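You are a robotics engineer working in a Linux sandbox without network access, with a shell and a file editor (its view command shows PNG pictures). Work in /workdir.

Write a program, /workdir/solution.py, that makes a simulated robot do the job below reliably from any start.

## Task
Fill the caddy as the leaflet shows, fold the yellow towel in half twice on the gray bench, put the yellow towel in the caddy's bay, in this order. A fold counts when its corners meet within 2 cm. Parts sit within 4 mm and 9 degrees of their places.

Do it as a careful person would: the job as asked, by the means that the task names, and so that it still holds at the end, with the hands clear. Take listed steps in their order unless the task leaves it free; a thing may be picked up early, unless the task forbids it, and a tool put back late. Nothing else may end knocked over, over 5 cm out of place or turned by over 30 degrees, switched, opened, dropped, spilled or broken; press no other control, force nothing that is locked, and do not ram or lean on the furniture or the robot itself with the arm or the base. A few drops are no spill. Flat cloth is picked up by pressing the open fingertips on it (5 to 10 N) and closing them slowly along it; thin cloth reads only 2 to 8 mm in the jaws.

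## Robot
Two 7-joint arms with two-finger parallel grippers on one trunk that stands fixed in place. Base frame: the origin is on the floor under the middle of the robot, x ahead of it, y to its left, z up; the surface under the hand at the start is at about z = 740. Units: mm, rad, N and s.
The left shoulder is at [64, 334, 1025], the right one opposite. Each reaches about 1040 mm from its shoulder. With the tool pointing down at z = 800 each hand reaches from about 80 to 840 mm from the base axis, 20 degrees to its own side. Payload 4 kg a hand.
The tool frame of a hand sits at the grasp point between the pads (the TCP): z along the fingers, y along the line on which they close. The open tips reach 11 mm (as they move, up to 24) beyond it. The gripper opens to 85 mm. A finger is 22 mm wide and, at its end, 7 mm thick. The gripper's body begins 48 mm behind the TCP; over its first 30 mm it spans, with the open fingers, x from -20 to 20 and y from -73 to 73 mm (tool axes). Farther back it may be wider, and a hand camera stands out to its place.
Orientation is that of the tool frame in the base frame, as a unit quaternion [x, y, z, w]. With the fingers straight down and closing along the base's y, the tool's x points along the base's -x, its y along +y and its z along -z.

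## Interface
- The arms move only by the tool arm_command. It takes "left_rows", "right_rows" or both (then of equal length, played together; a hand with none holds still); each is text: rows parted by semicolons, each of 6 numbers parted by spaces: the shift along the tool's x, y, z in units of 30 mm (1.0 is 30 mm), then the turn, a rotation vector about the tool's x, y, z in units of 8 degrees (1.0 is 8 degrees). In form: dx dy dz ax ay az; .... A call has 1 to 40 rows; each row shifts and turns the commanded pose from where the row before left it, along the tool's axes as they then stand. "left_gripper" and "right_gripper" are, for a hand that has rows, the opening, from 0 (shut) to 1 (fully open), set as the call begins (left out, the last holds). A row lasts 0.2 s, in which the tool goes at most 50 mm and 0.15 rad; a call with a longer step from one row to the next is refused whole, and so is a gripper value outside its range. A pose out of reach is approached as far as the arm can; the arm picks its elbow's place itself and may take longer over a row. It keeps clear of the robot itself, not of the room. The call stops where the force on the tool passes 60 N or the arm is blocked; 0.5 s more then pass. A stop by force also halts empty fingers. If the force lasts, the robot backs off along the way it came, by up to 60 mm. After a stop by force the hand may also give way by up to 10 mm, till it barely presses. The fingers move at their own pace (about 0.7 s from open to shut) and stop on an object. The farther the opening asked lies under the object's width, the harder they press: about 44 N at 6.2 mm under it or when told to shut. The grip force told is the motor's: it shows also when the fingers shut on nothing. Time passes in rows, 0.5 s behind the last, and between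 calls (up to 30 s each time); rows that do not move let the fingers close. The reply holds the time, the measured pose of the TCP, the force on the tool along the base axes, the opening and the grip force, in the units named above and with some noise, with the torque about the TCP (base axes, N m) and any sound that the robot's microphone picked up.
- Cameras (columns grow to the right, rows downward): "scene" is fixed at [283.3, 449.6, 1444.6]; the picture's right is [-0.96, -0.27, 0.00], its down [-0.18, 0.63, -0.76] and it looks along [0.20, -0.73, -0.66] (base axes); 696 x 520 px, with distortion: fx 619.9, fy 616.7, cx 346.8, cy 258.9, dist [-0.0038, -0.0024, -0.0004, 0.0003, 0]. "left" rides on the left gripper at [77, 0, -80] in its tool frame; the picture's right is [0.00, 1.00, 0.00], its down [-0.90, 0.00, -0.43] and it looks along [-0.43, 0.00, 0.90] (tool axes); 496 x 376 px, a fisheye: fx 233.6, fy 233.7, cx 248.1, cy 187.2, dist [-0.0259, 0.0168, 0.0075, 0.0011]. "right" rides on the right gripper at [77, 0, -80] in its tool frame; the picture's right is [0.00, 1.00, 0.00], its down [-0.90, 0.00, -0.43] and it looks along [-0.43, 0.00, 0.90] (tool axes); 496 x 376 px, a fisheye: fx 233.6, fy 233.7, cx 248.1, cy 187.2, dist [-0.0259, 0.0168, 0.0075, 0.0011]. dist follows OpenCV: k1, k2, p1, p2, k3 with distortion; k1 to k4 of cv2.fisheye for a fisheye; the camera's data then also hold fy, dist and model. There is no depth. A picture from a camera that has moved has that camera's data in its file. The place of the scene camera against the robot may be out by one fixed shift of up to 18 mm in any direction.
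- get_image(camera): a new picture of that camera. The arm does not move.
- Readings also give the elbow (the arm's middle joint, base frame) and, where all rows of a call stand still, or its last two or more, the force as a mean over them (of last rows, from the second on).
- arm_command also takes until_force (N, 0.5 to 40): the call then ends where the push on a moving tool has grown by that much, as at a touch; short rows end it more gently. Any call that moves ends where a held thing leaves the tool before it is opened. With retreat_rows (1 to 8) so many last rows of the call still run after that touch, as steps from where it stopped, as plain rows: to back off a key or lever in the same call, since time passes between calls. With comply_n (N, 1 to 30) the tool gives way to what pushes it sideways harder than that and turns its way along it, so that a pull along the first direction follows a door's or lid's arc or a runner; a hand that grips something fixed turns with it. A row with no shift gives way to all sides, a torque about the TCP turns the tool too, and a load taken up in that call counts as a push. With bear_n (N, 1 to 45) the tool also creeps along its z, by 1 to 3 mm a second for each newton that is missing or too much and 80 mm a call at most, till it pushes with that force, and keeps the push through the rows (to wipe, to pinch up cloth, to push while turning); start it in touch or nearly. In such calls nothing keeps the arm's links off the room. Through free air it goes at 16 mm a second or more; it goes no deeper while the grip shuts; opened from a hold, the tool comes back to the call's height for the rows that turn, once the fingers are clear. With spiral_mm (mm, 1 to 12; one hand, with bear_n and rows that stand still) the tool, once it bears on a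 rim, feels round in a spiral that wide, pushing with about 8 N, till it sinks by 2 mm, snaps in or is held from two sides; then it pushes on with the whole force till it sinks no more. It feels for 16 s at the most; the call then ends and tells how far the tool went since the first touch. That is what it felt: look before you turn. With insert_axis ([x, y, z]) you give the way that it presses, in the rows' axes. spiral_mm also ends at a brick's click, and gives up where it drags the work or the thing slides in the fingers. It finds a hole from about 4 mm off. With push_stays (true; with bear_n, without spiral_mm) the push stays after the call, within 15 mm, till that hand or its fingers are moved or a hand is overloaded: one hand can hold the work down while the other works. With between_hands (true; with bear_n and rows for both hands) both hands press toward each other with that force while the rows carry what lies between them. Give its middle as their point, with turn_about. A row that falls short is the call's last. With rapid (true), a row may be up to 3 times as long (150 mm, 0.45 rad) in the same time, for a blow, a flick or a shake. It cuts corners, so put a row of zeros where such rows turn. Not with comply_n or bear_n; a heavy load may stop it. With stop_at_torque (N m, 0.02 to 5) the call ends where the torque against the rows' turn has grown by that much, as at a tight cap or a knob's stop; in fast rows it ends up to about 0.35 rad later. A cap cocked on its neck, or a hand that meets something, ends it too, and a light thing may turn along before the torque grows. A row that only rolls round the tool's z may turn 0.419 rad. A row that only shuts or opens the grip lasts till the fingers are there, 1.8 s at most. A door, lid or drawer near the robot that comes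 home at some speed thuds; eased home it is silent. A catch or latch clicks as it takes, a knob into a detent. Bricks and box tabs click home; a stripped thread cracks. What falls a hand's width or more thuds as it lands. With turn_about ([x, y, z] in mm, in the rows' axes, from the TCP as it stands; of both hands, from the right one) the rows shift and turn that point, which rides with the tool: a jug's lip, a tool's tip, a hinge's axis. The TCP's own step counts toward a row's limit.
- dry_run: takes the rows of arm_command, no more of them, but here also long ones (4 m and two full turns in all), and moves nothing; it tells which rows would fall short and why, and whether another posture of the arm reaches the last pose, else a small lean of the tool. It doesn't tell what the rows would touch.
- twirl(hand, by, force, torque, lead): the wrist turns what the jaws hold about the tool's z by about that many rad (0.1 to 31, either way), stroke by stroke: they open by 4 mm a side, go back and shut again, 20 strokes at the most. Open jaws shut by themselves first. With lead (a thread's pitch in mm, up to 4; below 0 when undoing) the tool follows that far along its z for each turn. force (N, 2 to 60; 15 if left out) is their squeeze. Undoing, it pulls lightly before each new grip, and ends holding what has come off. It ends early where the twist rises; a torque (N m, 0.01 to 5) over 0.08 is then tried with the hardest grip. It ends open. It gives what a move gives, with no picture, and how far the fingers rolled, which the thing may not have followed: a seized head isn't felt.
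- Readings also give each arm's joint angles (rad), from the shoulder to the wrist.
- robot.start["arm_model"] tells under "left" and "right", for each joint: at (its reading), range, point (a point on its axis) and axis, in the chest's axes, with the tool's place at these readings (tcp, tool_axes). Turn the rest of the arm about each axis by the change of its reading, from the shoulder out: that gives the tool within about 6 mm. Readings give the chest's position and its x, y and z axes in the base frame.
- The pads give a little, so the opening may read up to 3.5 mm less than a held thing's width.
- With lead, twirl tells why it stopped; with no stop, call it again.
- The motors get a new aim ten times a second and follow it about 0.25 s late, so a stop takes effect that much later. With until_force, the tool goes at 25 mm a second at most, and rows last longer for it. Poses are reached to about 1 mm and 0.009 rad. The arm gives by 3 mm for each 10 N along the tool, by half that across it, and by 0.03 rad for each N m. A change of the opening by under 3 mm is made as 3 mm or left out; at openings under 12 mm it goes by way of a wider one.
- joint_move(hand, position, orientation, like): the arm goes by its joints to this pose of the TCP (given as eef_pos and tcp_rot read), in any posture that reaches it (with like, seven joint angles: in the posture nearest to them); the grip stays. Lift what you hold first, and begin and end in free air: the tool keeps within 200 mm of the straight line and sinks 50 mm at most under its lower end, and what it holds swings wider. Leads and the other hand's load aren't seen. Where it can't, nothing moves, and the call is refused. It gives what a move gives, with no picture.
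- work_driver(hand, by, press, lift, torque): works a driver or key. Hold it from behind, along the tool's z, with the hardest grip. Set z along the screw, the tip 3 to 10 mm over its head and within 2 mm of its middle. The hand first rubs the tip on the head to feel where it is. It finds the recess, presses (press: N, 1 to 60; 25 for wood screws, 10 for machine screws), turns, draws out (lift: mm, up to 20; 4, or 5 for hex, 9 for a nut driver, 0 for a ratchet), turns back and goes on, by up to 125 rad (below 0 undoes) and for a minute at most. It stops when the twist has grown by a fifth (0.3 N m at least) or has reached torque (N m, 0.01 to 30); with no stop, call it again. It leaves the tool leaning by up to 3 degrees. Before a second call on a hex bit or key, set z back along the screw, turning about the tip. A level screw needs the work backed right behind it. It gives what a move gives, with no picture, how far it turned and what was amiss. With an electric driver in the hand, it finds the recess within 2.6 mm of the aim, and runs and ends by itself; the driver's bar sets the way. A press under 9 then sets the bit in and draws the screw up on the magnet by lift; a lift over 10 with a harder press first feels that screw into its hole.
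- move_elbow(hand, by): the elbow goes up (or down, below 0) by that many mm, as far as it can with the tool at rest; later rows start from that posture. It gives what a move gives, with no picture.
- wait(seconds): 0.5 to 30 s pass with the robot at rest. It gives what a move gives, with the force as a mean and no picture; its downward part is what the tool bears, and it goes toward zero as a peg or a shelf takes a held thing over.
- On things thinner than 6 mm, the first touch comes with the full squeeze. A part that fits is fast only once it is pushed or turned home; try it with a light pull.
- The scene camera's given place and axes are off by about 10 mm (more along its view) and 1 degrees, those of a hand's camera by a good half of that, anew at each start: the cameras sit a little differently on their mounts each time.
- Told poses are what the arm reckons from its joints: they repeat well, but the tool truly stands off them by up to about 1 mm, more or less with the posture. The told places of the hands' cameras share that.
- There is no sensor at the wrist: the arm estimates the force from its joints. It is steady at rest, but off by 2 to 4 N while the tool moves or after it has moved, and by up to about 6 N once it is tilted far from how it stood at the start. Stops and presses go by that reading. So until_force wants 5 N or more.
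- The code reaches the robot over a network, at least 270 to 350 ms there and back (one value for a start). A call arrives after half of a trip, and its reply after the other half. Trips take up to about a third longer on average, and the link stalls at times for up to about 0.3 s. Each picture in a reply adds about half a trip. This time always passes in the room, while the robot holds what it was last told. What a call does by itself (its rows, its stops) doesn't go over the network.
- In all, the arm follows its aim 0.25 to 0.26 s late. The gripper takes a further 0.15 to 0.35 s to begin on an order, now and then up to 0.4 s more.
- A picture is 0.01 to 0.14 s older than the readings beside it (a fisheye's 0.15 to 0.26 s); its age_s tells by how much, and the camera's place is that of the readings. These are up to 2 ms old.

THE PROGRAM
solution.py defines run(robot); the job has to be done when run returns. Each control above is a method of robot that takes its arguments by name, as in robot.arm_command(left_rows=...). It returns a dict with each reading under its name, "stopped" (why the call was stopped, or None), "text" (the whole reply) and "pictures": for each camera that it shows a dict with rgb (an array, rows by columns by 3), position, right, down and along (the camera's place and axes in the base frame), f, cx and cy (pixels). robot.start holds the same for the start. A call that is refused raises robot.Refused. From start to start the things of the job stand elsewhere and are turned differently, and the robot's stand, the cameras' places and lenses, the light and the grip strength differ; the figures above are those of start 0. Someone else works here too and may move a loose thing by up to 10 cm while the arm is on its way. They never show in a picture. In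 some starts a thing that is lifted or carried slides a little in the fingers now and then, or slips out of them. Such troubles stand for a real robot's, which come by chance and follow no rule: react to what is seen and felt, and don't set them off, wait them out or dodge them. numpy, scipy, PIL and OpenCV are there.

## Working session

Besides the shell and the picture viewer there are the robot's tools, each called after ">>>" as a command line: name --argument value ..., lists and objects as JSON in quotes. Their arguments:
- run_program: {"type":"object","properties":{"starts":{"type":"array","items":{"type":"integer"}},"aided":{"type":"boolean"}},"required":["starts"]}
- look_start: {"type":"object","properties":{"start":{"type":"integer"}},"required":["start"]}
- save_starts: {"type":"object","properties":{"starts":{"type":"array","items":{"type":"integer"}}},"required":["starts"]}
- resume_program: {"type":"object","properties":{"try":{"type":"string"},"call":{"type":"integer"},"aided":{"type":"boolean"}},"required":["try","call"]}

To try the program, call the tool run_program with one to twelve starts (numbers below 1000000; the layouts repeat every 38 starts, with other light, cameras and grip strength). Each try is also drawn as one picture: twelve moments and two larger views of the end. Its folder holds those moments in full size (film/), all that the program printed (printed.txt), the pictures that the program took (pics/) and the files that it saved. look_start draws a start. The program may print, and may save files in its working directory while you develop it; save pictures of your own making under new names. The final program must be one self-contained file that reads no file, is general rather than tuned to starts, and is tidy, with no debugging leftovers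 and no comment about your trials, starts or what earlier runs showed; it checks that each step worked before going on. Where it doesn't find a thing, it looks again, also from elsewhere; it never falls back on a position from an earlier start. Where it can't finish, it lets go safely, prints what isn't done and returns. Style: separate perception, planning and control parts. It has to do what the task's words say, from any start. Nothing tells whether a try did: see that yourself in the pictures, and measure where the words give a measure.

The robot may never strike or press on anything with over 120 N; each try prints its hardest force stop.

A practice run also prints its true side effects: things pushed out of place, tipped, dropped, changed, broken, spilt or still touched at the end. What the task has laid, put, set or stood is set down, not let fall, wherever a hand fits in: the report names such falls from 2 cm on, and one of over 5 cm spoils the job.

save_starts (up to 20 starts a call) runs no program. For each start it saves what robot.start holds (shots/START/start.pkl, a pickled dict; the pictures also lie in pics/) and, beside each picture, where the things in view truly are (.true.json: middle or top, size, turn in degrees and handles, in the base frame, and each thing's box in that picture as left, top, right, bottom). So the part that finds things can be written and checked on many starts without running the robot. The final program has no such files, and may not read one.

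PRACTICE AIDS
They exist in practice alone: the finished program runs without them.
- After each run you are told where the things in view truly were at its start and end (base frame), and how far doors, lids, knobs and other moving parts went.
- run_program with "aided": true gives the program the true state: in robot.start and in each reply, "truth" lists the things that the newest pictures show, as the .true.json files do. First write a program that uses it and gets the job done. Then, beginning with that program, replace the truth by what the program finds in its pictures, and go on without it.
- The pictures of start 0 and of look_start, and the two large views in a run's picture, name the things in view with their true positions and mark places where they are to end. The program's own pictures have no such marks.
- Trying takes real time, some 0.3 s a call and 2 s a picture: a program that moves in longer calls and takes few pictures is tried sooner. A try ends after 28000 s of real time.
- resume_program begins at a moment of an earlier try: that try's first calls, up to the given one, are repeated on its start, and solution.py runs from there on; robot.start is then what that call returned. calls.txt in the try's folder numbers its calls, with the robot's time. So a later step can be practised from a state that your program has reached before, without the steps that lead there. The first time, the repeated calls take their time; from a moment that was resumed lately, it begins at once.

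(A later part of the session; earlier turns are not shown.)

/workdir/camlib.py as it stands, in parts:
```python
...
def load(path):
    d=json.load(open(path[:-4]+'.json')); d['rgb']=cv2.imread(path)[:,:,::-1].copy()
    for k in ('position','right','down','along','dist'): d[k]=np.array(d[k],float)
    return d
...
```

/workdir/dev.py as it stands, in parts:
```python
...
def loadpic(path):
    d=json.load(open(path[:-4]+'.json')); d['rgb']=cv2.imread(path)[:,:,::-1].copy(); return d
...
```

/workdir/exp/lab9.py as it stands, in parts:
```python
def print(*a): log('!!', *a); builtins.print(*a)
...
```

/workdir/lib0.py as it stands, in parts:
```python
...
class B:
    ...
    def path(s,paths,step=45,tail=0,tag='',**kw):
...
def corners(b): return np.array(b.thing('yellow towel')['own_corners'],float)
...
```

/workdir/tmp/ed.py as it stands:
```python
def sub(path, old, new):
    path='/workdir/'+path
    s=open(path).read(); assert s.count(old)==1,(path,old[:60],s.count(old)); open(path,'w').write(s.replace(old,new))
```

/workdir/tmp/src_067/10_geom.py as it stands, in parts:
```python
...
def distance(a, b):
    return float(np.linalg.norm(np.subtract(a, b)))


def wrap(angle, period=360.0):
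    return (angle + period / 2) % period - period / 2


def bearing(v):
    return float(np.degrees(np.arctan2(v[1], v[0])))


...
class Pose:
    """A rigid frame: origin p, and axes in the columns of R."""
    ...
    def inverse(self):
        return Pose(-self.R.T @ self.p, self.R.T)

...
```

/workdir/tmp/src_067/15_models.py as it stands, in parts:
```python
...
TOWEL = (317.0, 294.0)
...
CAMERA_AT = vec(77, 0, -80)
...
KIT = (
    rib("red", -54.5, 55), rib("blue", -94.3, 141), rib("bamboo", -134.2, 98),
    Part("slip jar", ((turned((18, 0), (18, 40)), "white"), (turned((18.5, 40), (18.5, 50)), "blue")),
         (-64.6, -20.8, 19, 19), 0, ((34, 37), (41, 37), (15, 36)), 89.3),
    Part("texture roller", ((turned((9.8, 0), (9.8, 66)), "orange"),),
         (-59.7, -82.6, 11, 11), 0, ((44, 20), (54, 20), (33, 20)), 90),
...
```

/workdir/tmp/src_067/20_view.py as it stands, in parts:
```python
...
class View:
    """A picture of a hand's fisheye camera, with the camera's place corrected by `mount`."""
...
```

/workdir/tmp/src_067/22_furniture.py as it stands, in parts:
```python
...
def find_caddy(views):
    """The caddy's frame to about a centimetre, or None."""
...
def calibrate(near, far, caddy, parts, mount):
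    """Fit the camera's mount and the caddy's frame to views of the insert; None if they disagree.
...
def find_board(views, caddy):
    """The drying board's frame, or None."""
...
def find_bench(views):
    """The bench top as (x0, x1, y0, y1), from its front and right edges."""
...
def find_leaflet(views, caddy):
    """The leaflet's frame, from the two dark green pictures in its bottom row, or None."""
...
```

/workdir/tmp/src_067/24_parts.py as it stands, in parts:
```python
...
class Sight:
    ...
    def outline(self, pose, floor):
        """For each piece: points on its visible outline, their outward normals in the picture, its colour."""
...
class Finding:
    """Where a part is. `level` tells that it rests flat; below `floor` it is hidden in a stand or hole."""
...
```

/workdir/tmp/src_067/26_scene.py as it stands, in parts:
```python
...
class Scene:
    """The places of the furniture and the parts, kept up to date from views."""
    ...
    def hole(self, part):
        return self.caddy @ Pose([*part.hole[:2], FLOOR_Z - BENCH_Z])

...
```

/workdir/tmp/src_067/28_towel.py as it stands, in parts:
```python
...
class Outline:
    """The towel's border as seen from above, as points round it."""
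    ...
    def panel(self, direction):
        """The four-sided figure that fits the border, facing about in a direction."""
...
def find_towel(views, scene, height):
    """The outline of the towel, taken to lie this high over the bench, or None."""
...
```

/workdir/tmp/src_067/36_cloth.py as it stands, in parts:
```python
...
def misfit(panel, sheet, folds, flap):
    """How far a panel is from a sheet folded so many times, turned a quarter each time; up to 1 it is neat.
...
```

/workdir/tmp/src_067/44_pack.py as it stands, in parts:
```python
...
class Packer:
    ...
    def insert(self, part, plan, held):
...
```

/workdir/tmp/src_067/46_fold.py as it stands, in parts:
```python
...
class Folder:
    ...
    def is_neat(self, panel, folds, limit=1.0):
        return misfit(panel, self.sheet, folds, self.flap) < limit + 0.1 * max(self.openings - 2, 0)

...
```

```bash
cd /workdir; for s in 1003 1004 1005 1006; do ls -l --time-style=full-iso runs/067_start$s | awk '{print $7,$9}' | tr '\n' ' '; echo; ls -l --time-style=full-iso runs/067_start$s/pics | awk '{print substr($7,1,8),$9}' | grep png | sed -n '1p;5p;30p;60p;90p;$p' | tr '\n' ' '; echo; done; head -5 runs/067_start1003/calls.txt; tail -42 runs/067_start1003/calls.txt | cut -c1-150; ls runs/067_start1003/pics | grep png | tail -22 | tr '\n' ' '
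```

```text
  00:00:00.000000000 calls.txt 14:08:15.936033577 film 00:00:00.000000000 film.png 14:07:20.726341350 pics 14:07:29.332035669 printed.txt 13:21:32.463485750 solution.py 
00:00:00 000_left.png 00:00:00 007_right.png 00:00:00 104_right.png 00:00:00 232_right.png 00:00:00 445_right.png 
  00:00:00.000000000 calls.txt 14:47:02.779929081 film 00:00:00.000000000 film.png 14:45:47.698165166 pics 14:45:54.191932161 printed.txt 13:21:29.575520507 solution.py 
00:00:00 000_left.png 00:00:00 007_right.png 00:00:00 100_right.png 00:00:00 221_right.png 00:00:00 471_left.png 00:00:00 760_right.png 
  00:00:00.000000000 calls.txt 14:00:49.156053641 film 00:00:00.000000000 film.png 14:00:02.222520263 pics 14:00:11.908055314 printed.txt 13:21:32.290337849 solution.py 
00:00:00 000_left.png 00:00:00 007_right.png 00:00:00 103_right.png 00:00:00 258_right.png 00:00:00 436_right.png 
  00:00:00.000000000 calls.txt 14:00:21.936054863 film 00:00:00.000000000 film.png 13:59:27.239261167 pics 13:59:38.876056797 printed.txt 13:21:33.440567940 solution.py 
00:00:00 000_left.png 00:00:00 007_right.png 00:00:00 114_right.png 00:00:00 228_right.png 00:00:00 401_right.png 
1 5.5 s arm_command
2 11.5 s arm_command
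3 11.9 s get_image
4 14.7 s arm_command
5 15.0 s get_image
354 762.3 s get_image
355 765.0 s arm_command
356 766.4 s arm_command
357 768.6 s arm_command
358 770.8 s arm_command
359 778.6 s arm_command
360 780.3 s arm_command
361 782.1 s arm_command
362 783.1 s arm_command
363 786.0 s arm_command
364 788.2 s arm_command
365 793.3 s arm_command
366 794.3 s arm_command
367 803.3 s arm_command
368 805.9 s arm_command
369 807.4 s arm_command
370 809.6 s arm_command
371 811.6 s arm_command
372 814.0 s arm_command
373 815.6 s arm_command
374 817.8 s arm_command
375 818.1 s get_image
376 821.5 s arm_command
377 821.8 s get_image
378 828.0 s arm_command
379 829.4 s arm_command
380 831.1 s arm_command
381 833.4 s arm_command
382 834.8 s arm_command
383 839.7 s arm_command
384 841.5 s arm_command
385 844.2 s arm_command
386 851.6 s arm_command
387 853.4 s arm_command
388 855.2 s arm_command
389 859.9 s arm_command
390 862.9 s arm_command
391 863.2 s get_image
392 867.8 s arm_command
393 868.1 s get_image
394 872.2 s arm_command
395 876.1 s arm_command
249_left.png 258_right.png 260_right.png 262_right.png 271_right.png 290_right.png 303_left.png 306_left.png 308_left.png 316_right.png 318_right.png 320_right.png 329_right.png 347_right.png 365_right.png 381_right.png 401_right.png 403_right.png 426_right.png 428_right.png 443_right.png 445_right.png 
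```

```bash
cd /workdir; cat src/46_fold.py; cat src/28_towel.py
```

```text
# ============================================================================
# Control: folding the towel and stowing it
# ============================================================================

MOST_STEPS = 40


class Folder:
    """Opens the towel out, folds it and lays it in the bay; each step is chosen from a new look at it."""

    def __init__(self, rig, scene):
        self.rig, self.scene = rig, scene
        self.arms = self.left, self.right = rig.left, rig.right
        self.place = scene.caddy.apply(vec(40, 230, 0))  # where the towel is expected
        self.sheet = TOWEL  # its length and width, the way round that it last lay flat
        self.flap = 0.0     # how much of its far end was turned back in laying it
        self.folds = 0
        self.openings = 0   # how often it has been opened out
        self.layings = 0    # how often it may still be laid anew before it is opened out again
        self.is_slack = False   # whether it has been carried and not yet drawn taut again
        self.crease_inset = 14  # how far behind the last crease the leading finger sets down to pick it up

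    @property
    def site(self):
        return Site(self.scene)

    def fold_and_stow(self):
        troubles = 0
        for _ in range(MOST_STEPS):
            try:
                if troubles > 1:
                    troubles = 0
                    self.fetch()
                elif self.advance():
                    return
                troubles = 0
            except (Trouble, self.rig.robot.Refused) as trouble:
                print(f"towel: {trouble}")
                troubles += 1
                self.let_go()
        raise Trouble("the towel could not be folded and laid in the bay")

    def advance(self):
        """Look at the towel and take the step that it calls for; True once it lies folded in the bay."""
        self.rest(self.left)
        if self.folds == 2:
            watch_caddy(self.right, self.scene)
        outline, caddy = self.look(self.place, (400, 330, 270)[self.folds], (3, 5, 11)[self.folds]), self.scene.caddy
        if self.folds == 2 and lies_in_bay(outline, caddy):
            panel = outline.panel(caddy.yaw - 90)
            if self.is_slack:
                self.draw_taut(panel)
                return False
            if self.is_neat(panel, 2, 1.25):
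                return True
        panel, hem = outline.panel(10), best_hem(outline, {arm.side: arm.reach for arm in self.arms})
        while self.folds and not self.is_neat(panel, self.folds):
            self.folds -= 1
        if caddy_gaps(outline.border, caddy).min() < 0:
            self.fetch()
        elif self.folds == 2:
            self.flatten_corners(panel)
            self.stow(panel)
        elif self.folds == 1:
            self.fold_strip(panel)
        elif self.is_neat(panel, 0):
            self.fold_sheet(panel)
        elif self.layings and outline.area > 0.58 * np.prod(TOWEL) and hem.flaw < 70:
            self.lay_anew(hem)
        else:
            self.open_out(outline)
        return False

    def is_neat(self, panel, folds, limit=1.0):
        return misfit(panel, self.sheet, folds, self.flap) < limit + 0.1 * max(self.openings - 2, 0)

    def clear_caddy(self):
        """Take the towel away if it lies on the caddy or close by it."""
        if caddy_gaps(self.look(self.place, 380, 15).border, self.scene.caddy).min() < 20:
            self.fetch()

    # ---- the steps

    def fetch(self):
        """Take the towel from wherever it lies and draw it out on the site."""
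        arm, site = self.right, self.site
        self.rest(self.left)
        self.folds = self.layings = 0
        outline = self.look(self.place, 380, 15)
        self.lift_heap(arm, outline, heap_tip(outline, self.scene))
        self.lay({arm: Hold(facing=70)}, trailing(site.at(75, 220), site.at(330, 60)), 40)
        self.place = site.at(200, 140)

    def open_out(self, outline):
        """Get two opposite corners in hand, then two neighbouring ones, and lay the towel flat by these."""
        site = self.site
        self.place = site.at(200, 170)
        self.openings += 1
        holds = self.pair(min(self.take_opposite_corners(outline) + 50, 385) / 2, -90)
        self.convey(holds, [Station(site.at(100, 170, 310))] + laying(Station(site.at(290, 200, 12)), 200)[6:])
        self.release([self.right], 40)
        triangle = self.look(site.at(130, 200), 270, 3, whole=False)
        edge, half = pair_pinch(self.fingertips(self.left), triangle.farthest_along(195))
        holds = {self.left: Hold(half - 7, 90, 20), self.right: Hold(7 - half, 90)}
        self.pinch({self.right: holds[self.right]}, edge.moved(11, lean=2), FOLD_PINCH)
        self.lay_flat(holds, edge, 250)
        self.flap, self.layings = 0.0, 3

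    def take_opposite_corners(self, outline):
        """Hang the towel from one hand and catch its lowest corner with the other, by turns; tells the last length."""
        tip, top = heap_tip(outline, self.scene), self.site.overhead
        holder = self.left if tip[1] > self.site.at(0, 170)[1] else self.right
        self.rest(self.rig.other(holder))
        self.lift_heap(holder, outline, tip)
        length = self.catch_lowest(self.rig.other(holder))
        for share in (0.75, 0.7, 0.68, 0.68):
            holder = self.hand_over(holder, length)
            length = self.catch_lowest(self.rig.other(holder))
            if length > share * np.hypot(*TOWEL):
                middle = top - length / 2 * UP
                self.convey({arm: level_hold(arm.side, length / 2 - 20) for arm in self.arms},
                            wheeling(middle, at_height(middle, 1120), (90 * SIDES[holder.side], 0)), 40)
                return length
        raise Trouble("no two opposite corners were found")

    def lift_heap(self, arm, outline, tip):
        station, hold = tip_pinch(outline, tip, 28, 20)
        self.pinch({arm: hold}, station, FOLD_PINCH)
        self.convey({arm: Hold()}, [Station(station.point + 380 * UP)], 40)

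    def catch_lowest(self, arm):
        """Grip the lowest tip of the towel that hangs from the other hand; tells how far below that hand it was."""
        holder, hold, top = self.rig.other(arm), level_hold(arm.side), self.site.overhead
        ahead, aside = heading(hold.facing + 180), heading(hold.facing + 90)
        for turn, depth, bite in ((0, 25, 5), (-25, 32, 11), (18, 36, 19)):
            self.convey({holder: level_hold(holder.side)}, [Station(top, turn * SIDES[holder.side])], 40, 4)
            views, stand = [], top - 170 * ahead
            for offset in (0, 85, -85):
                length = hanging_length(views[0], top) if views else 350
                station = Station(stand + offset * aside + (42 - length) * UP)
                arm.go(hold.pose(arm.reach, station), Relief(self.scene), FULL_OPENING)
                views.append(arm.look())
            tip = hanging_tip(views, top, bite)
            if tip is None or tip[2] > top[2] - 190:
                continue
            way = tip + (stand - tip) @ ahead * ahead, tip - 65 * ahead, tip + depth * ahead
            level, before, there = (hold.pose(arm.reach, Station(point)) for point in way)
            arm.move(level, before, there, step=30)
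            arm.set_opening(0)
            self.squeeze([arm])
            if self.has_cloth(arm):
                return distance(top, arm.pose.apply(FINGERTIPS))
            arm.move(before, opening=FULL_OPENING)
        raise Trouble("its lowest corner could not be caught")

    def hand_over(self, holder, length):
        """Bring the lower hand to the top, and let the towel hang from it alone; tells that hand."""
        sign, top, half = SIDES[holder.side], self.site.overhead, min(length / 2 - 25, 150)
        self.convey({arm: level_hold(arm.side, half) for arm in self.arms},
                    wheeling(top - length / 2 * UP, top + rot_x(-58 * sign) @ vec(0, sign * half, 0),
                             (90 * sign, -58 * sign)), 40)
        holder.set_opening(FULL_OPENING)
        holder.move(holder.aim.backed(55), settle=0)
        return self.rig.other(holder)

    def pair(self, half, right_facing=90):
        return {self.left: Hold(half, 90), self.right: Hold(-half, right_facing)}

    def lay_anew(self, hem):
        """Take a spread towel by the ends of a side, hang it and lay it flat."""
        holds = {arm: hem.holds[arm.side] for arm in self.arms}
        self.flap, self.layings = HEM_INSET, self.layings - 1
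        self.pinch(holds, hem.station, FOLD_PINCH)
        self.lay_flat(holds, hem.station, 228)

    def lay_flat(self, holds, start, length):
        """Hang the towel by the ends of a hem and lay it in the near right corner of the site."""
        self.convey(holds, turning(start, Station(self.site.at(100, 170, 335)), 0.3), 35, 0)
        half = self.tauten(max(TOWEL) - 12)
        holds = {arm: replace(hold, aside=SIDES[arm.side] * half) for arm, hold in holds.items()}
        self.place = self.site.at(180, 22 + half)
        self.lay(holds, laying(Station(self.site.at(302, 22 + half, 12), 0, -25), length, 25), 16)

    def tauten(self, span):
        """Draw the hands apart, to a span at most, until the cloth between them is taut; tells half their distance."""
        across = self.fingertips(self.left) - self.fingertips(self.right)
        shift = (span * unit(across) - across) / 2
        self.rig.move({arm: [arm.aim.shifted(SIDES[arm.side] * shift)] for arm in self.arms}, 2, until_force=6)
        return distance(*map(self.fingertips, self.arms)) / 2 - 2

    def fold_sheet(self, panel):
        """Lift the towel by the middles of two sides, so that it hangs double, and lay it along the site."""
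        self.sheet = sheet_size(panel)
        start, half = middle_pinch(panel)
        start = start.moved((self.sheet[0] - 2 - panel.lengths.mean()) / 2)
        holds = {self.left: Hold(half - 13, 90), self.right: Hold(13 - half, 90)}
        self.pinch(holds, start, FOLD_PINCH)
        self.lay_doubled(holds, start, Station(self.site.at(228, 68, 8), -62, -30), self.sheet[0] / 2 - 20)

    def fold_strip(self, panel):
        """Do the same with the halved towel, whose crease lies on the right.

        The left hand presses hard and not far from the right one, so that the lower layer buckles with the upper.
        """
        start, half = middle_pinch(panel)
        holds = {self.left: Hold(half - 44, 90, -7), self.right: Hold(9 - half, -90, -11)}
        self.pinch(holds, start, FOLD_PINCH, 17)
        self.lay_doubled(holds, start, Station(self.site.at(205, 115, 8), 0, -30), (self.sheet[1] - FOLD_PINCH) / 2)

    def flatten_corners(self, panel):
        """Come down slantwise on the four corners, which curl up where they were held, and keep them down a while."""
        arm, corner = self.right, panel.corners[1]

        def over(inset, height):
            point = corner + inset * unit(panel.middle - corner) + height * UP
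            return Hold(0, 90).pose(arm.reach, Station(point, panel.direction))

        arm.go(over(34, 60), Relief(self.scene), 0)
        arm.move(over(34, 25), step=12, settle=0)
        self.press({arm: over(9, 8)}, 10)
        arm.hold_still(35, bear_n=10)
        arm.shift(70 * UP, step=20, settle=0)

    def stow(self, panel):
        """Pinch all layers by the last crease, draw the towel into the bay and smooth the pleat out again."""
        arm, sweep = self.right, 2 - WIDE_PINCH / 2
        lead = panel.lengths.mean() / 2 - self.crease_inset - WIDE_PINCH / 2 + sweep
        holds, start = {arm: Hold(0, 90)}, Station(panel.middle, panel.direction).moved(lead)
        self.pinch(holds, start.moved(-sweep), WIDE_PINCH, 10, sweep)
        stations, self.is_slack = [start.moved(up=14)], True
        if arm.width < EIGHT_LAYERS and self.crease_inset > 0:
            self.crease_inset = -4
        else:
            self.place, stations = self.scene.caddy.apply(BAY_MIDDLE), stowing(start, self.scene.caddy, lead)
        self.unpleat(holds, stations)

    def unpleat(self, holds, stations):
        """Take the pinched towel through stations, and draw its pleat out flat with the leading fingertip."""
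        arm, last = self.right, stations[-1]
        self.convey(holds, stations + [last.moved(lean=-15)], 13)
        self.press({arm: arm.aim.shifted(-16 * UP)}, 6)
        arm.hold_still(1, WIDE_PINCH, bear_n=6)
        self.rig.play({arm: between(arm.aim, arm.aim.shifted(35 * heading(last.direction)), 7)}, bear_n=6)
        arm.shift(80 * UP, step=20, settle=0)

    def draw_taut(self, panel):
        """Hold the stowed towel down by its last crease and stroke the slack out of its layers toward the corners."""
        left, right, relief, pin = self.left, self.right, Relief(self.scene), Hold(0, 0, -20)
        crease, first, last = stroking(panel, self.scene.caddy, self.sheet[1] / 2)
        self.is_slack = False
        right.go(pin.pose(right.reach, crease.moved(up=60)), relief, 0)
        right.shift(-35 * UP, step=15, settle=0)
        self.press({right: pin.pose(right.reach, crease.moved(up=6))}, 15)
        right.hold_still(3, bear_n=15, push_stays=True)
        touch = grazing(left.reach, first)
        left.go(touch.shifted(60 * UP), relief, 0)
        left.move(touch.shifted(15 * UP), step=15)
        left.move(touch, step=2, until_force=14)
        left.shift(last.point - first.point, step=3, settle=20)
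        for arm in self.arms:
            arm.shift(60 * UP, step=12, settle=0)

    # ---- looking and handling

    def look(self, point, height, thickness, whole=True):
        """The towel's outline, seen from over a point and, if need be, from elsewhere too."""
        arm, views = self.right, []
        elsewhere = [self.site.at(200, 200), self.scene.caddy.p, self.site.at(100, 0), self.site.at(300, 100)]
        for _ in range(6):
            arm.go(overlook(arm.reach, at_height(point, BENCH_Z + height)), Relief(self.scene), FULL_OPENING)
            views.append(arm.look())
            outline = find_towel(views, self.scene, thickness)
            if outline is None and elsewhere:
                point, height = elsewhere.pop(0), 400
            elif outline is not None and whole and len(outline.cut) and len(views) < 4:
                point = (outline.cut.mean(axis=0) + outline.middle) / 2
            elif outline is not None:
                self.place = outline.middle
                return outline
        raise Trouble("the towel was not found")

    def rest(self, arm):
        pose = rest_pose(arm.reach, self.site, arm.side)
        if not arm.is_at(pose):
            arm.go(pose, Relief(self.scene))

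    @staticmethod
    def fingertips(arm):
        return at_height(arm.pose.apply(FINGERTIPS), BENCH_Z)

    @staticmethod
    def has_cloth(arm):
        return 0.3 < arm.width < 16

    def pinch(self, holds, station, opening, force=7, sweep=0.0):
        """Pinch the cloth at a station; a hand that misses it tries again with its fingers wider apart."""
        for arm in sorted(holds, key=lambda arm: arm is self.left):
            arm.go(holds[arm].pose(arm.reach, station.moved(up=75), opening), Relief(self.scene), opening)
        empty = list(holds)
        for width in np.maximum(opening, (0, 44, WIDE_PINCH)):
            self.gather({arm: holds[arm].pressing(arm.reach, station, width) for arm in empty},
                        width, force, sweep * heading(station.direction))
            empty = [arm for arm in empty if not self.has_cloth(arm)]
            if not empty:
                self.rig.move({arm: [arm.aim.shifted(14 * UP)] for arm in holds}, settle=0)
                return
        self.release([arm for arm in self.arms if arm in holds or self.has_cloth(arm)], opening)
        raise Trouble("the fingers did not catch it")

    def gather(self, poses, opening, force, sweep):
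        """Press the open fingertips on the cloth and close them along it, shifting by `sweep` meanwhile."""
        self.rig.move({arm: [pose.shifted(45 * UP)] for arm, pose in poses.items()}, 30, opening, 0)
        self.press(poses, force)
        rows = round(opening / 4.4) if sweep.any() else 1
        self.rig.play({arm: between(arm.aim, arm.aim.shifted(sweep), rows) for arm in poses}, 0, bear_n=force)
        for arm in poses:
            if arm.width > (5.5, 5.5, 10)[self.folds]:
                self.unjam(arm)
        self.squeeze(list(poses))

    def press(self, poses, force):
        """Lower hands toward poses until they touch, and on until they bear with a force."""
        self.rig.move({arm: [pose] for arm, pose in poses.items()}, until_force=force + 3)
        self.rig.play({arm: [arm.aim] * 7 for arm in poses}, settle=0, bear_n=force)

    @staticmethod
    def unjam(arm):
        """Tip over a pleat that stands crosswise between the pads and holds them apart."""
        upright = arm.aim
        tipped = upright.turned(rot_vector(0.24 * upright.R[:, 0]), upright.apply(FINGERTIPS)).shifted(3 * UP)
        arm.move(tipped, opening=18)
        arm.set_opening(0)
        arm.move(upright, settle=0)

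    def squeeze(self, arms):
        """Ease and shut the fingers again where the cloth has yielded and left them without force."""
        for _ in range(2):
            slack = {arm: [arm.aim] for arm in arms if arm.grip_force < (10, 6, 10)[self.folds]}
            for opening in (4.5, 0) if slack else ():
                self.rig.play(slack, opening, 0)

    def convey(self, holds, stations, step=28.0, settle=1):
        """Take held cloth through stations."""
        paths = {arm: [hold.pose(arm.reach, station) for station in stations] for arm, hold in holds.items()}
        stopped = self.rig.move(paths, step, settle=settle)
        if stopped or not all(arm.is_at(path[-1]) for arm, path in paths.items()):
            raise Trouble(f"the hands did not get it to its place: {stopped or 'out of reach'}")
        if not all(self.has_cloth(arm) for arm in holds):
            raise Trouble("it slipped from the fingers")

    def lay(self, holds, stations, opening):
        self.convey(holds, stations)
        self.release(list(holds), opening)

    def lay_doubled(self, holds, start, last, length):
        """Lift the cloth until it hangs double and so long, let it come to rest, and lay it up to the last station."""
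        stations = laying(last, length, trail=25)
        self.folds, self.layings = self.folds + 1, 0
        self.place = at_height(last.moved(-length / 2).point, BENCH_Z)
        self.lay(holds, turning(start, stations[0], 0) + stations, 16)

    def release(self, arms, opening):
        """Open the fingers, draw them out of the cloth and rise."""
        self.rig.play({arm: [arm.aim] for arm in arms}, opening, 0)
        paths = {}
        for arm in arms:
            clear = arm.pose.backed(35).apply(FINGERTIPS)
            paths[arm] = [leaned(arm.reach, point, arm.pose.R, FINGERTIPS) for point in (clear, clear + 60 * UP)]
        self.rig.move(paths, 15, settle=0)

    def let_go(self):
        """Open the fingers and withdraw, after laying on the site whatever hangs from them."""
        holder = next(filter(self.has_cloth, self.arms), None)
        for arm in self.arms:
            if arm is not holder and not arm.is_at(rest_pose(arm.reach, self.site, arm.side)):
                self.release([arm], 60)
                self.rest(arm)
        if holder:
            self.place = self.site.at(170, 150)
            height = np.clip(holder.pose.p[2] - BENCH_Z, 150, 330)
            self.lay({holder: Hold(facing=45)}, [Station(self.site.at(110, 170, height)),
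                                                 Station(self.site.at(260, 130, 25))], 60)


# ============================================================================
# Perception: the towel
# ============================================================================

class Outline:
    """The towel's border as seen from above, as points round it."""

    def __init__(self, border, cut):
        self.border = border
        self.cut = cut  # the points at which it runs out of sight
        moments = cv2.moments(np.float32(border[:, :2]))
        self.area = moments["m00"]
        self.middle = vec(moments["m10"] / self.area, moments["m01"] / self.area, BENCH_Z)

    def farthest_along(self, direction):
        return self.border[(self.border @ heading(direction)).argmax()]

    def index(self, point):
        return np.linalg.norm(self.border - point, axis=1).argmin()

    def stretch(self, start, end):
        """The border's points from one of them to another, the shorter way round."""
        first, last = sorted((self.index(start), self.index(end)))
        return min(self.border[first:last + 1], np.vstack([self.border[last:], self.border[:first + 1]]), key=len)

    def inward(self, point):
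        """The direction into the cloth from a point on the border."""
        around = np.roll(self.border, 25 - self.index(point), axis=0)[:51]
        chord = around[-12:].mean(axis=0) - around[:12].mean(axis=0)
        return bearing(chord) + 90

    def side(self, frame, half):
        """The straight line, as a point and its outward normal, along the side at x = half[0] of a frame."""
        x, y, _ = frame.local(self.border).T
        on_side = (x > 0) & (np.abs(y) < half[1] - 16)
        slope, offset = least_squares(lambda line: np.polyval(line, y[on_side]) - x[on_side], [0, half[0]],
                                      loss="soft_l1").x
        return frame.apply(vec(offset, 0, 0)), frame.R @ unit(vec(1, -slope, 0))

    def panel(self, direction):
        """The four-sided figure that fits the border, facing about in a direction."""
        centre, size, turn = cv2.minAreaRect(np.float32(self.border[:, :2]))
        first = round(wrap(direction - turn) / 90)
        sides = [self.side(Pose([*centre, BENCH_Z], rot_z(turn + 90 * k)), np.roll(size, k) / 2)
                 for k in range(first, first + 4)]
        corners = [np.linalg.solve([n, m, UP], [n @ p, m @ q, BENCH_Z])
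                   for (p, n), (q, m) in zip(sides, sides[1:] + sides[:1])]
        beyond = np.array([(self.border - p) @ n for p, n in sides[1:] + sides[:1]])
        strays = np.where(beyond == beyond.max(axis=0), np.abs(beyond), 0).max(axis=1)
        blunts = [distance(corner, self.border[self.index(corner)]) for corner in corners]
        return Panel(np.array(corners), strays, np.array(blunts))


@dataclass
class Panel:
    """Cloth that lies as a rectangle, more or less."""
    corners: np.ndarray  # far left, near left, near right, far right
    strays: np.ndarray   # how far the border leaves the side that follows each corner
    blunts: np.ndarray   # how far the cloth falls short of each corner

    @property
    def middle(self):
        return self.corners.mean(axis=0)

    @property
    def direction(self):
        return bearing(self.corners[0] - self.corners[1] + self.corners[3] - self.corners[2])

    @property
    def lengths(self):
        """The lengths of its left and right sides."""
        return vec(distance(*self.corners[:2]), distance(*self.corners[2:]))

    @property
    def widths(self):
        """The lengths of its far and near sides."""
        return vec(distance(*self.corners[::3]), distance(*self.corners[1:3]))


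def is_yellow(view, depth):
    """Mask of the pixels that are at least so deep a yellow."""
    red, blue, _ = cv2.split(view.tone)
    return (blue < -depth) & (red > -0.16) & (red < 0.44)


def glare(view):
    """Each pixel's green as a share of the picture's brightest, at which level sunlit things bleach out."""
    green = cv2.GaussianBlur(view.rgb[..., 1], (0, 0), 0.7)
    return green / np.percentile(green[view.clear > 0], 99.7)


def is_towel(view, scene):
    """1 on the pixels that show the towel, 0 on those where glare may have bleached it, -1 on the others."""
    _, green, blue = cv2.split(cv2.GaussianBlur(view.rgb, (0, 0), 0.7))
    bench = (view.fit("bench") > 3) & (view.clear > 0)
    tint = green - blue - (np.median((green - blue)[bench]) if bench.any() else 25)
    sure = is_yellow(view, 0.22) | (is_yellow(view, 0) & (glare(view) > 0.85) & (tint > 19))
    others = scene.lookalikes(view, "bamboo") | view.cover(scene.part_shapes(), 3)
    return np.select([others, sure, (glare(view) > 0.9) & (tint > -6)], [-1, 1, 0], -1)


def largest_contour(mask):
    """The cells (column, row) round the largest patch of a mask."""
    contours = cv2.findContours(mask, cv2.RETR_EXTERNAL, cv2.CHAIN_APPROX_NONE)[0]
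    return max(contours, key=cv2.contourArea, default=np.zeros((1, 1, 2), np.int32))[:, 0]


def snapped(contour, yellowness):
    """The cells (column, row) of a contour, each moved across it to where the yellow begins."""
    along = unit(np.roll(contour, -4, axis=0) - np.roll(contour, 4, axis=0))
    inward, offsets = along[:, ::-1] * (1, -1), np.arange(-3, 3.1, 0.5)
    profiles = sample(yellowness, contour[:, None] + inward[:, None] * offsets[:, None])
    slope = np.gradient(cv2.GaussianBlur(profiles, (5, 5), 1.2), axis=1)
    return contour + inward * peak_offsets(slope, offsets, slope.argmax(axis=1))[0][:, None]


def find_towel(views, scene, height):
    """The outline of the towel, taken to lie this high over the bench, or None."""
    x0, _, y0, y1 = scene.bench
    grid, level = Grid(x0 - 5, x0 + 620, y0 + 350, y1 + 5, 1.5), BENCH_Z + height
    votes = grid.blend(views, [is_towel(view, scene) for view in views], level)
    green, blue = (grid.blend(views, [view.rgb[..., k] for view in views], level) for k in (1, 2))
    unseen = grid.blend(views, [1.0] * len(views), level) < 0.5
    seeds = np.int32(np.select([cv2.erode(votes, disc(2)) > 0.5, unseen | (votes < -0.5)], [2, 1], 0))
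    edges = cv2.GaussianBlur(cv2.merge([green, blue, 2 * (green - blue)]), (0, 0), 1)
    cloth = np.uint8(cv2.watershed(np.uint8(np.clip(edges, 0, 255)), seeds) == 2)
    cloth = cv2.morphologyEx(cv2.morphologyEx(cloth, cv2.MORPH_OPEN, disc(1)), cv2.MORPH_CLOSE, disc(3))
    hull = np.zeros_like(cloth)
    fill_hull(hull, largest_contour(cloth), 1)
    bleached = (votes > -0.5) & (grid.blend(views, [glare(view) for view in views], level) > 0.92)
    contour = largest_contour(cloth | (hull & cv2.morphologyEx(hull & (cloth | bleached), cv2.MORPH_OPEN, disc(5))))
    if cv2.contourArea(contour) * grid.step ** 2 < 4000:
        return None
    cells = snapped(contour, green - blue)
    border = np.c_[grid.origin + grid.step * cells[:, ::-1], np.full(len(cells), BENCH_Z)]
    return Outline(border, border[cv2.dilate(np.uint8(unseen), disc(3))[contour[:, 1], contour[:, 0]] > 0])


def silhouette(view):
    """Mask of the towel against the room, whose wood is redder; a thin tip may be little yellower than the wall."""
    red, blue, _ = cv2.split(view.tone)
    lemon, lit = -blue - 2 * red, cv2.GaussianBlur(view.rgb[..., 0], (0, 0), 0.7)
    sure = np.uint8(is_yellow(view, 0.22) & (lemon > 0.06) & (lit > 55))
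    near, around = (cv2.dilate(sure, disc(radius)) > 0 for radius in (16, 30))
    wall = np.median(blue[around & ~near]) if sure.any() else 0.0
    pale = near & is_yellow(view, np.clip(0.09 - wall, 0.05, 0.22)) & (lemon > -0.03) & (lit > 32)
    return cv2.fillPoly(np.zeros_like(red), [largest_contour(cv2.dilate(np.uint8(pale), disc(1)))], 1)


def hanging_length(view, top):
    """About how far the towel hangs down from a point."""
    x, y, z = view.rays(np.argwhere(silhouette(view))[:, ::-1]).T
    offset = top - view.camera.p
    return np.clip(offset[2] - (z / np.hypot(x, y)).min() * np.hypot(*offset[:2]), 200, 400)


def hanging_tip(views, top, bite):
    """The point `bite` into the lowest tip of the towel that hangs from a point, or None.

    The towel is what is left of the space there after each view has carved away what it shows empty;
    a true tip, unlike an edge of that leftover, looks pointed in every view.
    """
    points = top + np.moveaxis(np.mgrid[-128:129:4, -128:129:4, -420:-130:3], 0, -1).reshape(65, -1, 3)
    votes = pointed = 0
    for view in views:
        mask, pixels = silhouette(view), view.project(points)
        votes = votes + sample((4 * mask - 3) * view.clear, pixels)
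        pointed = pointed + sample(np.maximum(1 - 2 * cv2.GaussianBlur(mask, (0, 0), 6), 0), pixels) / len(views)
    towel = points[votes > 1.5]
    if len(towel) < 300:
        return None
    tip = towel[(150 * pointed[votes > 1.5] - towel[:, 2]).argmax()]
    around = towel[np.linalg.norm(towel - tip, axis=1) < 26]
    return tip + bite * unit(around.mean(axis=0) + 4 * UP - tip)
```

```bash
cd /workdir; cat src/36_cloth.py | sed -n '/^def misfit/,/^def /p;/^def sheet_size/,/^def /p;/^def stroking/,/^def /p;/^def stowing/,/^def /p;/^def lies_in_bay/,/^def /p;/^def grazing/,/^def /p'; python3 - <<'E'
import cv2,numpy as np,glob
ims=[]
for s,sel in ((1003,[-7,-6,-4,-2]),(1004,[-7,-6,-4,-2]),(1005,[-7,-6,-4,-2]),(1006,[-7,-6,-4,-2])):
    fs=sorted(glob.glob(f'runs/067_start{s}/pics/*.png'))
    row=[]
    for k in (-8,-7,-5,-3,-1):
        im=cv2.imread(fs[k]); hsv=cv2.cvtColor(im,cv2.COLOR_BGR2HSV); m=(hsv[...,0]>20)&(hsv[...,0]<33)&(hsv[...,1]>105)&(hsv[...,2]>120)
        n,l,st,c=cv2.connectedComponentsWithStats(np.uint8(m)); j=1+st[1:,4].argmax(); h=max(st[j,2],st[j,3])//2+14; cx,cy=st[j,0]+st[j,2]//2,st[j,1]+st[j,3]//2
        z=150/h; im=cv2.warpAffine(im,np.float32([[z,0,150-z*cx],[0,z,150-z*cy]]),(300,300),flags=cv2.INTER_CUBIC)
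        cv2.putText(im,f'{s} '+fs[k].split('/')[-1][:3],(2,12),0,0.45,(255,0,0),1); row.append(im)
    ims.append(np.hstack(row))
cv2.imwrite('tmp/m.png',np.vstack(ims))
E
```

```text
def lies_in_bay(outline, caddy):
    x, y, _ = caddy.local(outline.border).T
    inside = x.min() > INSERT_END - 8 and x.max() < CADDY_HALF[0] + 2 and np.abs(y).max() < CADDY_HALF[1] + 2
    return inside and 0.19 < outline.area / np.prod(TOWEL) < 0.3


def heap_tip(outline, scene):
def stowing(start, caddy, lead):
    """Stations that turn the folded towel on the bench and draw it over the caddy's left wall into the bay.

    The fingers hold it `lead` ahead of its middle.
    """
    def in_caddy(x, y, z, direction, lean=0.0):
        return Station(caddy.apply(vec(x, y, z)), caddy.yaw + direction, lean)

    entry = in_caddy(25, 225, 22, -72)
    turn = wrap(entry.direction - start.direction)
    first, last = (station.moved(-lead - 30).point for station in (start, entry))
    swing = [Station(at_height(first + (last - first) * s, entry.point[2]), start.direction + turn * s ** 1.5)
             .moved(lead + 30) for s in np.linspace(0, 1, 6)]
    x = BAY_MIDDLE[0]
    return swing + [in_caddy(x - 20, 195, 55, -76), in_caddy(x, 125, 60, -86), in_caddy(x, 70, 55, -90),
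                    in_caddy(x, -17 - lead, 34, -90, 15), in_caddy(x, -22 - lead, 16, -90, 15)]


def stroking(panel, caddy, length):
def stroking(panel, caddy, length):
    """Stations along the open side of the stowed towel: by its last crease, and the ends of a stroke to its corners."""
    crease = Station(at_height(panel.corners[0], FLOOR_Z) + 28 * heading(panel.direction - 90), panel.direction)
    ahead = -caddy.local(crease.point)[1]
    return [crease.moved(-back) for back in (max(14, ahead - 70), length - 50, min(length - 12, ahead + 64))]


def grazing(reach, station):
def grazing(reach, station):
    """The pose of the shut left hand that lies lightly on four layers, leaning away from the right one."""
    pose = Hold(0, 25, 35).pose(reach, station)
    return pose.shifted((station.point[2] + FOUR_LAYERS - lowest_tip(pose, 0)) * UP)


def sheet_size(panel):
def sheet_size(panel):
    """The towel's length and width, the way round that it lies."""
    return TOWEL if panel.widths.mean() < np.mean(TOWEL) else TOWEL[::-1]


def misfit(panel, sheet, folds, flap):
def misfit(panel, sheet, folds, flap):
    """How far a panel is from a sheet folded so many times, turned a quarter each time; up to 1 it is neat.

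    A side that is too long shows layers that do not meet; one that is a little short may only be puffed up.
    An unfolded sheet may have a flap turned back, which falls open when it is lifted.
    """
    longer, shorter, stray, blunt = TOLERANCES[folds]
    length, width = (sheet_size(panel), (sheet[1], sheet[0] / 2), (sheet[1] / 2, sheet[0] / 2))[folds]
    if folds == 0:
        length = np.clip(panel.lengths, length - 1.4 * flap, length - flap)
    excess = np.r_[panel.lengths - length, panel.widths - width]
    return max(excess.max() / longer, -excess.min() / shorter, panel.strays.max() / stray, panel.blunts.max() / blunt)
```

View /workdir/tmp/m.png

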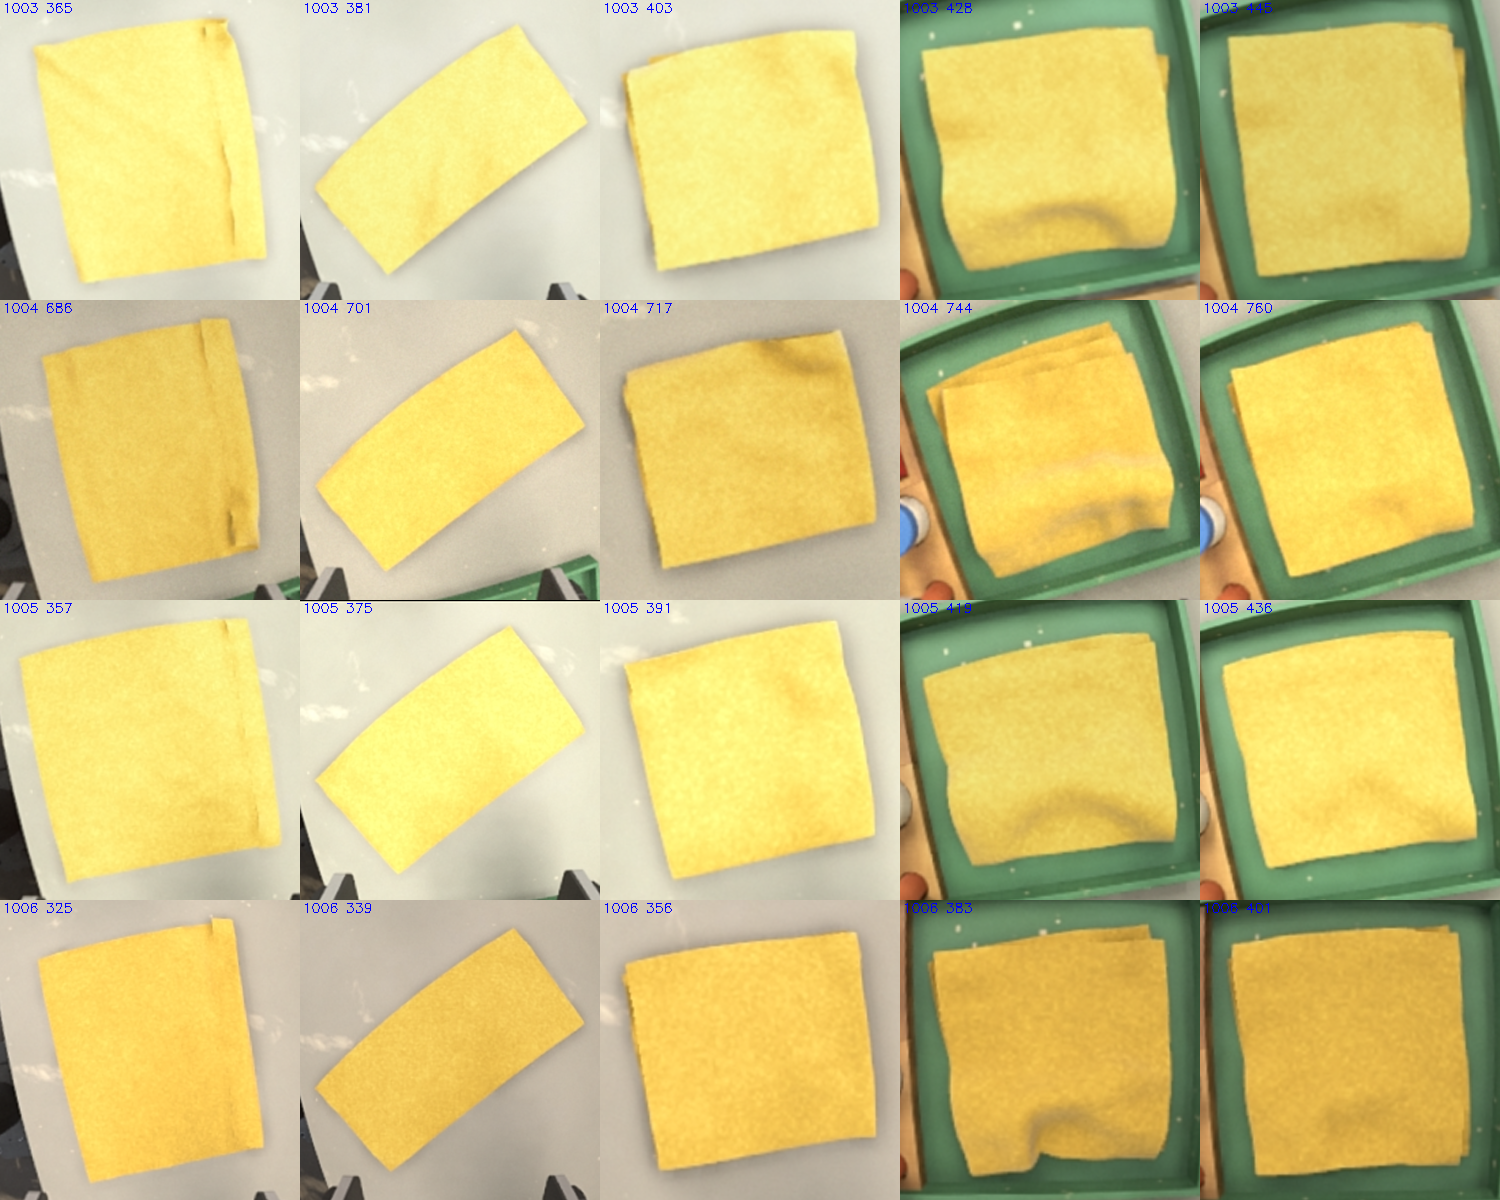

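```bash
cd /workdir; grep -n "TOLERANCES =" -B1 -A2 src/36_cloth.py; cat > tmp/n1.py <<'E'
import sys; sys.path.insert(0,'/workdir')
from dev import *
from multiprocessing import Pool
CAM=Pose(CAMERA_AT,Rotation.from_matrix(np.array([[0,1,0],[-0.902,0,-0.432],[-0.432,0,0.902]]).T).as_matrix())
def view(f,m,w=85):
    d=loadpic(f); v=View(d,m,None,w); v.tool=v.told@CAM.inverse(); return v
def step(outline,panel,k):
    c=panel.corners[k]; hull=outline.border[cv2.convexHull(np.float32(outline.border[:,:2]),returnPoints=False)[:,0]]
    sides=np.roll(hull,-1,axis=0)-hull
    slant=np.abs(np.array([wrap(bearing(s)-panel.direction,90) for s in sides]))
    near=np.linalg.norm(hull+sides/2-c,axis=1)<30
    return np.linalg.norm(sides,axis=1)[near&(slant>15)].sum(), np.linalg.norm(sides,axis=1)[near&(slant>15)].max(initial=0)
def one(a):
    s,C=a
    fs=[f for f in sorted(glob.glob(f'runs/067_start{s}/pics/*right.png')) if '000_' not in f]
    far=[view(f,np.zeros(6)) for f in fs[:4]]; C0=find_caddy(far)
    k=next(i for i in range(4,20) if view(fs[i],np.zeros(6)).told.p[2]<960 and view(fs[i+1],np.zeros(6)).told.p[2]<960 and view(fs[i+2],np.zeros(6)).told.p[2]<960)
    m,C=calibrate([view(f,np.zeros(6)) for f in fs[k-1:k+3]],far,C0,KIT,np.zeros(6))
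    sc=Scene(find_bench(far),C,find_board(far,C),find_leaflet(far,C)); sc.parts={p:Finding(sc.hole(p),.5,False) for p in KIT}
    out=[]
    for f in (fs[-5],fs[-3],fs[-1]):
        o=find_towel([view(f,m)],sc,11); P=o.panel(C.yaw-90 if f!=fs[-5] else 10)
        print(s,f[-13:],'L',P.lengths,'W',P.widths,'stray',P.strays,'blunt',P.blunts,'mis %.2f'%min(misfit(P,t,2,0) for t in (TOWEL,TOWEL[::-1])),'step',np.array(step(o,P,1)),flush=True)
        out.append(o.border)
    pickle.dump((out,C.p,C.R),open(f'tmp/fin{s}.pkl','wb'))
with Pool(2) as p: p.map(one,[(s,0) for s in (1003,1004,1005,1006)])
E
time python3 tmp/n1.py
```

```text
5-# After no, one and two folds: by how much a side may be too long, too short or bent, and a corner blunt.
6:TOLERANCES = ((8, 10, 9, 10), (6.5, 10, 9, 12), (7.5, 15, 9, 11.8))
7-RUN_UP = 125.0  # hanging cloth first grazes the bench this far, so that its hem trails and does not tuck under
8-HEM_INSET = 36.0  # a pleat this far from a hem flattens again by the hem's weight
1004 717_right.png L [155.9 159.5] W [138.2 145.7] stray [3.4 3.7 1.3 2.2] blunt [2.3 5.8 2.1 3.2] mis 0.58 step [15.4  7.1]
1003 403_right.png L [158.1 160.6] W [142.3 148.6] stray [4.2 4.1 1.2 4.4] blunt [2.4 5.9 1.5 3.6] mis 0.50 step [5.1 2.6]
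1004 744_right.png L [154.8 155.5] W [155.5 144.2] stray [7.1 5.4 6.4 7.2] blunt [9.  7.8 2.3 7.7] mis 1.13 step [31.  21.4]
1003 428_right.png L [142.4 146.8] W [149.6 152.4] stray [4.8 3.3 4.4 4.6] blunt [6.1 6.1 0.8 5.7] mis 0.59 step [25.9 21.2]
1004 760_right.png L [152.8 160.6] W [145.2 147.7] stray [3.3 3.2 2.6 1.8] blunt [3.2 4.5 3.7 2.5] mis 0.39 step [12.7  8.1]
1003 445_right.png L [156.8 160.4] W [143.5 151. ] stray [4.7 5.5 1.2 2.4] blunt [3.4 7.4 0.6 1.8] mis 0.62 step [23.8 21.6]
1005 391_right.png L [146.2 149.1] W [153.4 152.8] stray [2.5 1.4 1.6 2.2] blunt [1.6 1.2 2.3 3.7] mis 0.38 step [2.5 2.5]
1005 419_right.png L [148.7 137.1] W [152.5 157.8] stray [2.3 3.3 3.3 3.3] blunt [3.  4.2 1.6 3.9] mis 0.66 step [9.9 3.8]
1005 436_right.png L [150.1 148.5] W [149. 158.] stray [3.3 2.6 2.1 1.7] blunt [0.7 3.5 2.8 1.6] mis 0.63 step [8.5 4.8]
1006 356_right.png L [159.9 156.9] W [140.8 149.5] stray [1.9 1.8 2.9 1.4] blunt [0.9 4.  2.  1.4] mis 0.41 step [12.4  3.9]
1006 383_right.png L [155.8 150.5] W [141.9 155. ] stray [7.8 8.4 3.  9. ] blunt [ 5.  11.3  2.   3.4] mis 1.07 step [16.7 14.2]
1006 401_right.png L [157.8 159.5] W [145.7 149. ] stray [2.7 2.1 2.5 4.2] blunt [5.  3.5 3.4 0.8] mis 0.46 step [9.2 9.2]
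real	0m16.894s
user	0m30.520s
sys	0m1.173s
```

```bash
cd /workdir; cat > tmp/e5.py <<'E'
import sys,re; sys.path.insert(0,'/workdir/tmp')
from ed import sub
sub('src/28_towel.py','''    def side(self, frame, half):
''','''    def step_at(self, corner, direction):
        """How far apart the corners of two layers stand that show as a step by a corner of a panel."""
        hull = self.border[cv2.convexHull(np.float32(self.border[:, :2]), returnPoints=False)[:, 0]]
        return max((distance(a, b) for a, b in zip(hull, np.roll(hull, -1, axis=0))
                    if distance((a + b) / 2, corner) < 30 and abs(wrap(bearing(b - a) - direction, 90)) > 15), default=0)

    def side(self, frame, half):
''')
sub('src/46_fold.py','''            if self.is_neat(panel, 2, 1.25):
                return True
''','''            step = outline.step_at(panel.corners[1], panel.direction)
            if self.is_neat(panel, 2, 1.25) and step < WIDEST_STEP + max(self.openings - 2, 0):
                return True
''')
sub('src/46_fold.py','''MOST_STEPS = 40
''','''MOST_STEPS = 40
WIDEST_STEP = 15.5  # by how much the outline may show the stowed towel's corners apart; they are a little farther
''')
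E
python3 tmp/e5.py; ./build.sh; python3 - <<'E'
import sys; sys.path.insert(0,'/workdir')
from dev import *
for s in (1003,1004,1005,1006):
    B,p,R=pickle.load(open(f'tmp/fin{s}.pkl','rb')); o=Outline(B[-1],B[-1][:0]); P=o.panel(Pose(p,R).yaw-90); print(s,o.step_at(P.corners[1],P.direction))
E
sed -n '/^def heap_tip/,/^def stowing/p' src/36_cloth.py | head -50; grep -n "def wrap" -A3 src/10_geom.py; for f in runs/0[56]*/log.txt; do if grep -q "stow" $f; then echo -n "$f: "; grep -oE "^>+ ?(STEP )?(stow|fetch|draw_taut|open_out|fold_sheet|fold_strip|lay_anew)" $f | awk '{printf "%s ",$NF}'; echo; fi; done | grep -E "stow.*fetch" | head
```

```text
2985 solution.py
1003 21.558367045966985
1004 8.115439120355774
1005 4.7544424587388106
1006 9.189516194068462
def heap_tip(outline, scene):
    """A point that sticks out of a heap, away from the caddy's walls and the bench's edge, and toward the right arm."""
    room = np.minimum(np.abs(caddy_gaps(outline.border, scene.caddy)), outline.border[:, 0] - scene.bench[0] + 35)
    out = outline.border - outline.middle
    score = np.linalg.norm(out, axis=1) + 0.3 * out @ heading(200) + 4 * np.minimum(room, 50)
    return outline.border[score.argmax()]


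def trailing(start, end):
    """Stations that hang cloth from one hand over a point, then draw it out along the bench toward another."""
    direction = bearing(end - start)
    last = Station(end, direction).moved(up=15)
    return [Station(start, direction).moved(up=450), last.moved(-25, 10), last]


def wheeling(start, end, banks):
    """Stations that wheel two hands round each other, while their middle goes from one point to another."""
    count = int(abs(banks[1] - banks[0]) / 20) + 2
    points, banks = np.linspace(start, end, count), np.linspace(*banks, count)
    return [Station(point, bank=bank) for point, bank in zip(points[1:], banks[1:])]


def laying(last, length, spare=0.0, trail=0.0):
    """Stations that lay hanging cloth of a length, or up to `spare` more, flat on the bench up to the last one.

    It first hangs still for a moment, from fingers that lean back by `trail`.
    """
    first = last.moved(-length - spare - RUN_UP, length + spare + 18, -trail)
    return [*[first.moved(up=15)] * 6, first, last.moved(-length, length - 38, -trail),
            last.moved(-length / 2, length / 2 - 25, (last.lean - trail) / 2), last.moved(-25, 3), last]


def turning(start, end, early):
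    """Stations that lift cloth at one station and turn it on its way to another; the share `early` while it rises."""
    turn = wrap(end.direction - start.direction)
    shares = np.linspace(early, 1, int(abs(turn) / 30) + 2)[:-1]
    first = at_height(start.point, end.point[2])
    return [start.moved(up=40, lean=0),
            *(Station(first + (end.point - first) * s, start.direction + turn * s) for s in shares), end]


def stowing(start, caddy, lead):
21:def wrap(angle, period=360.0):
22-    return (angle + period / 2) % period - period / 2
23-
24-
```

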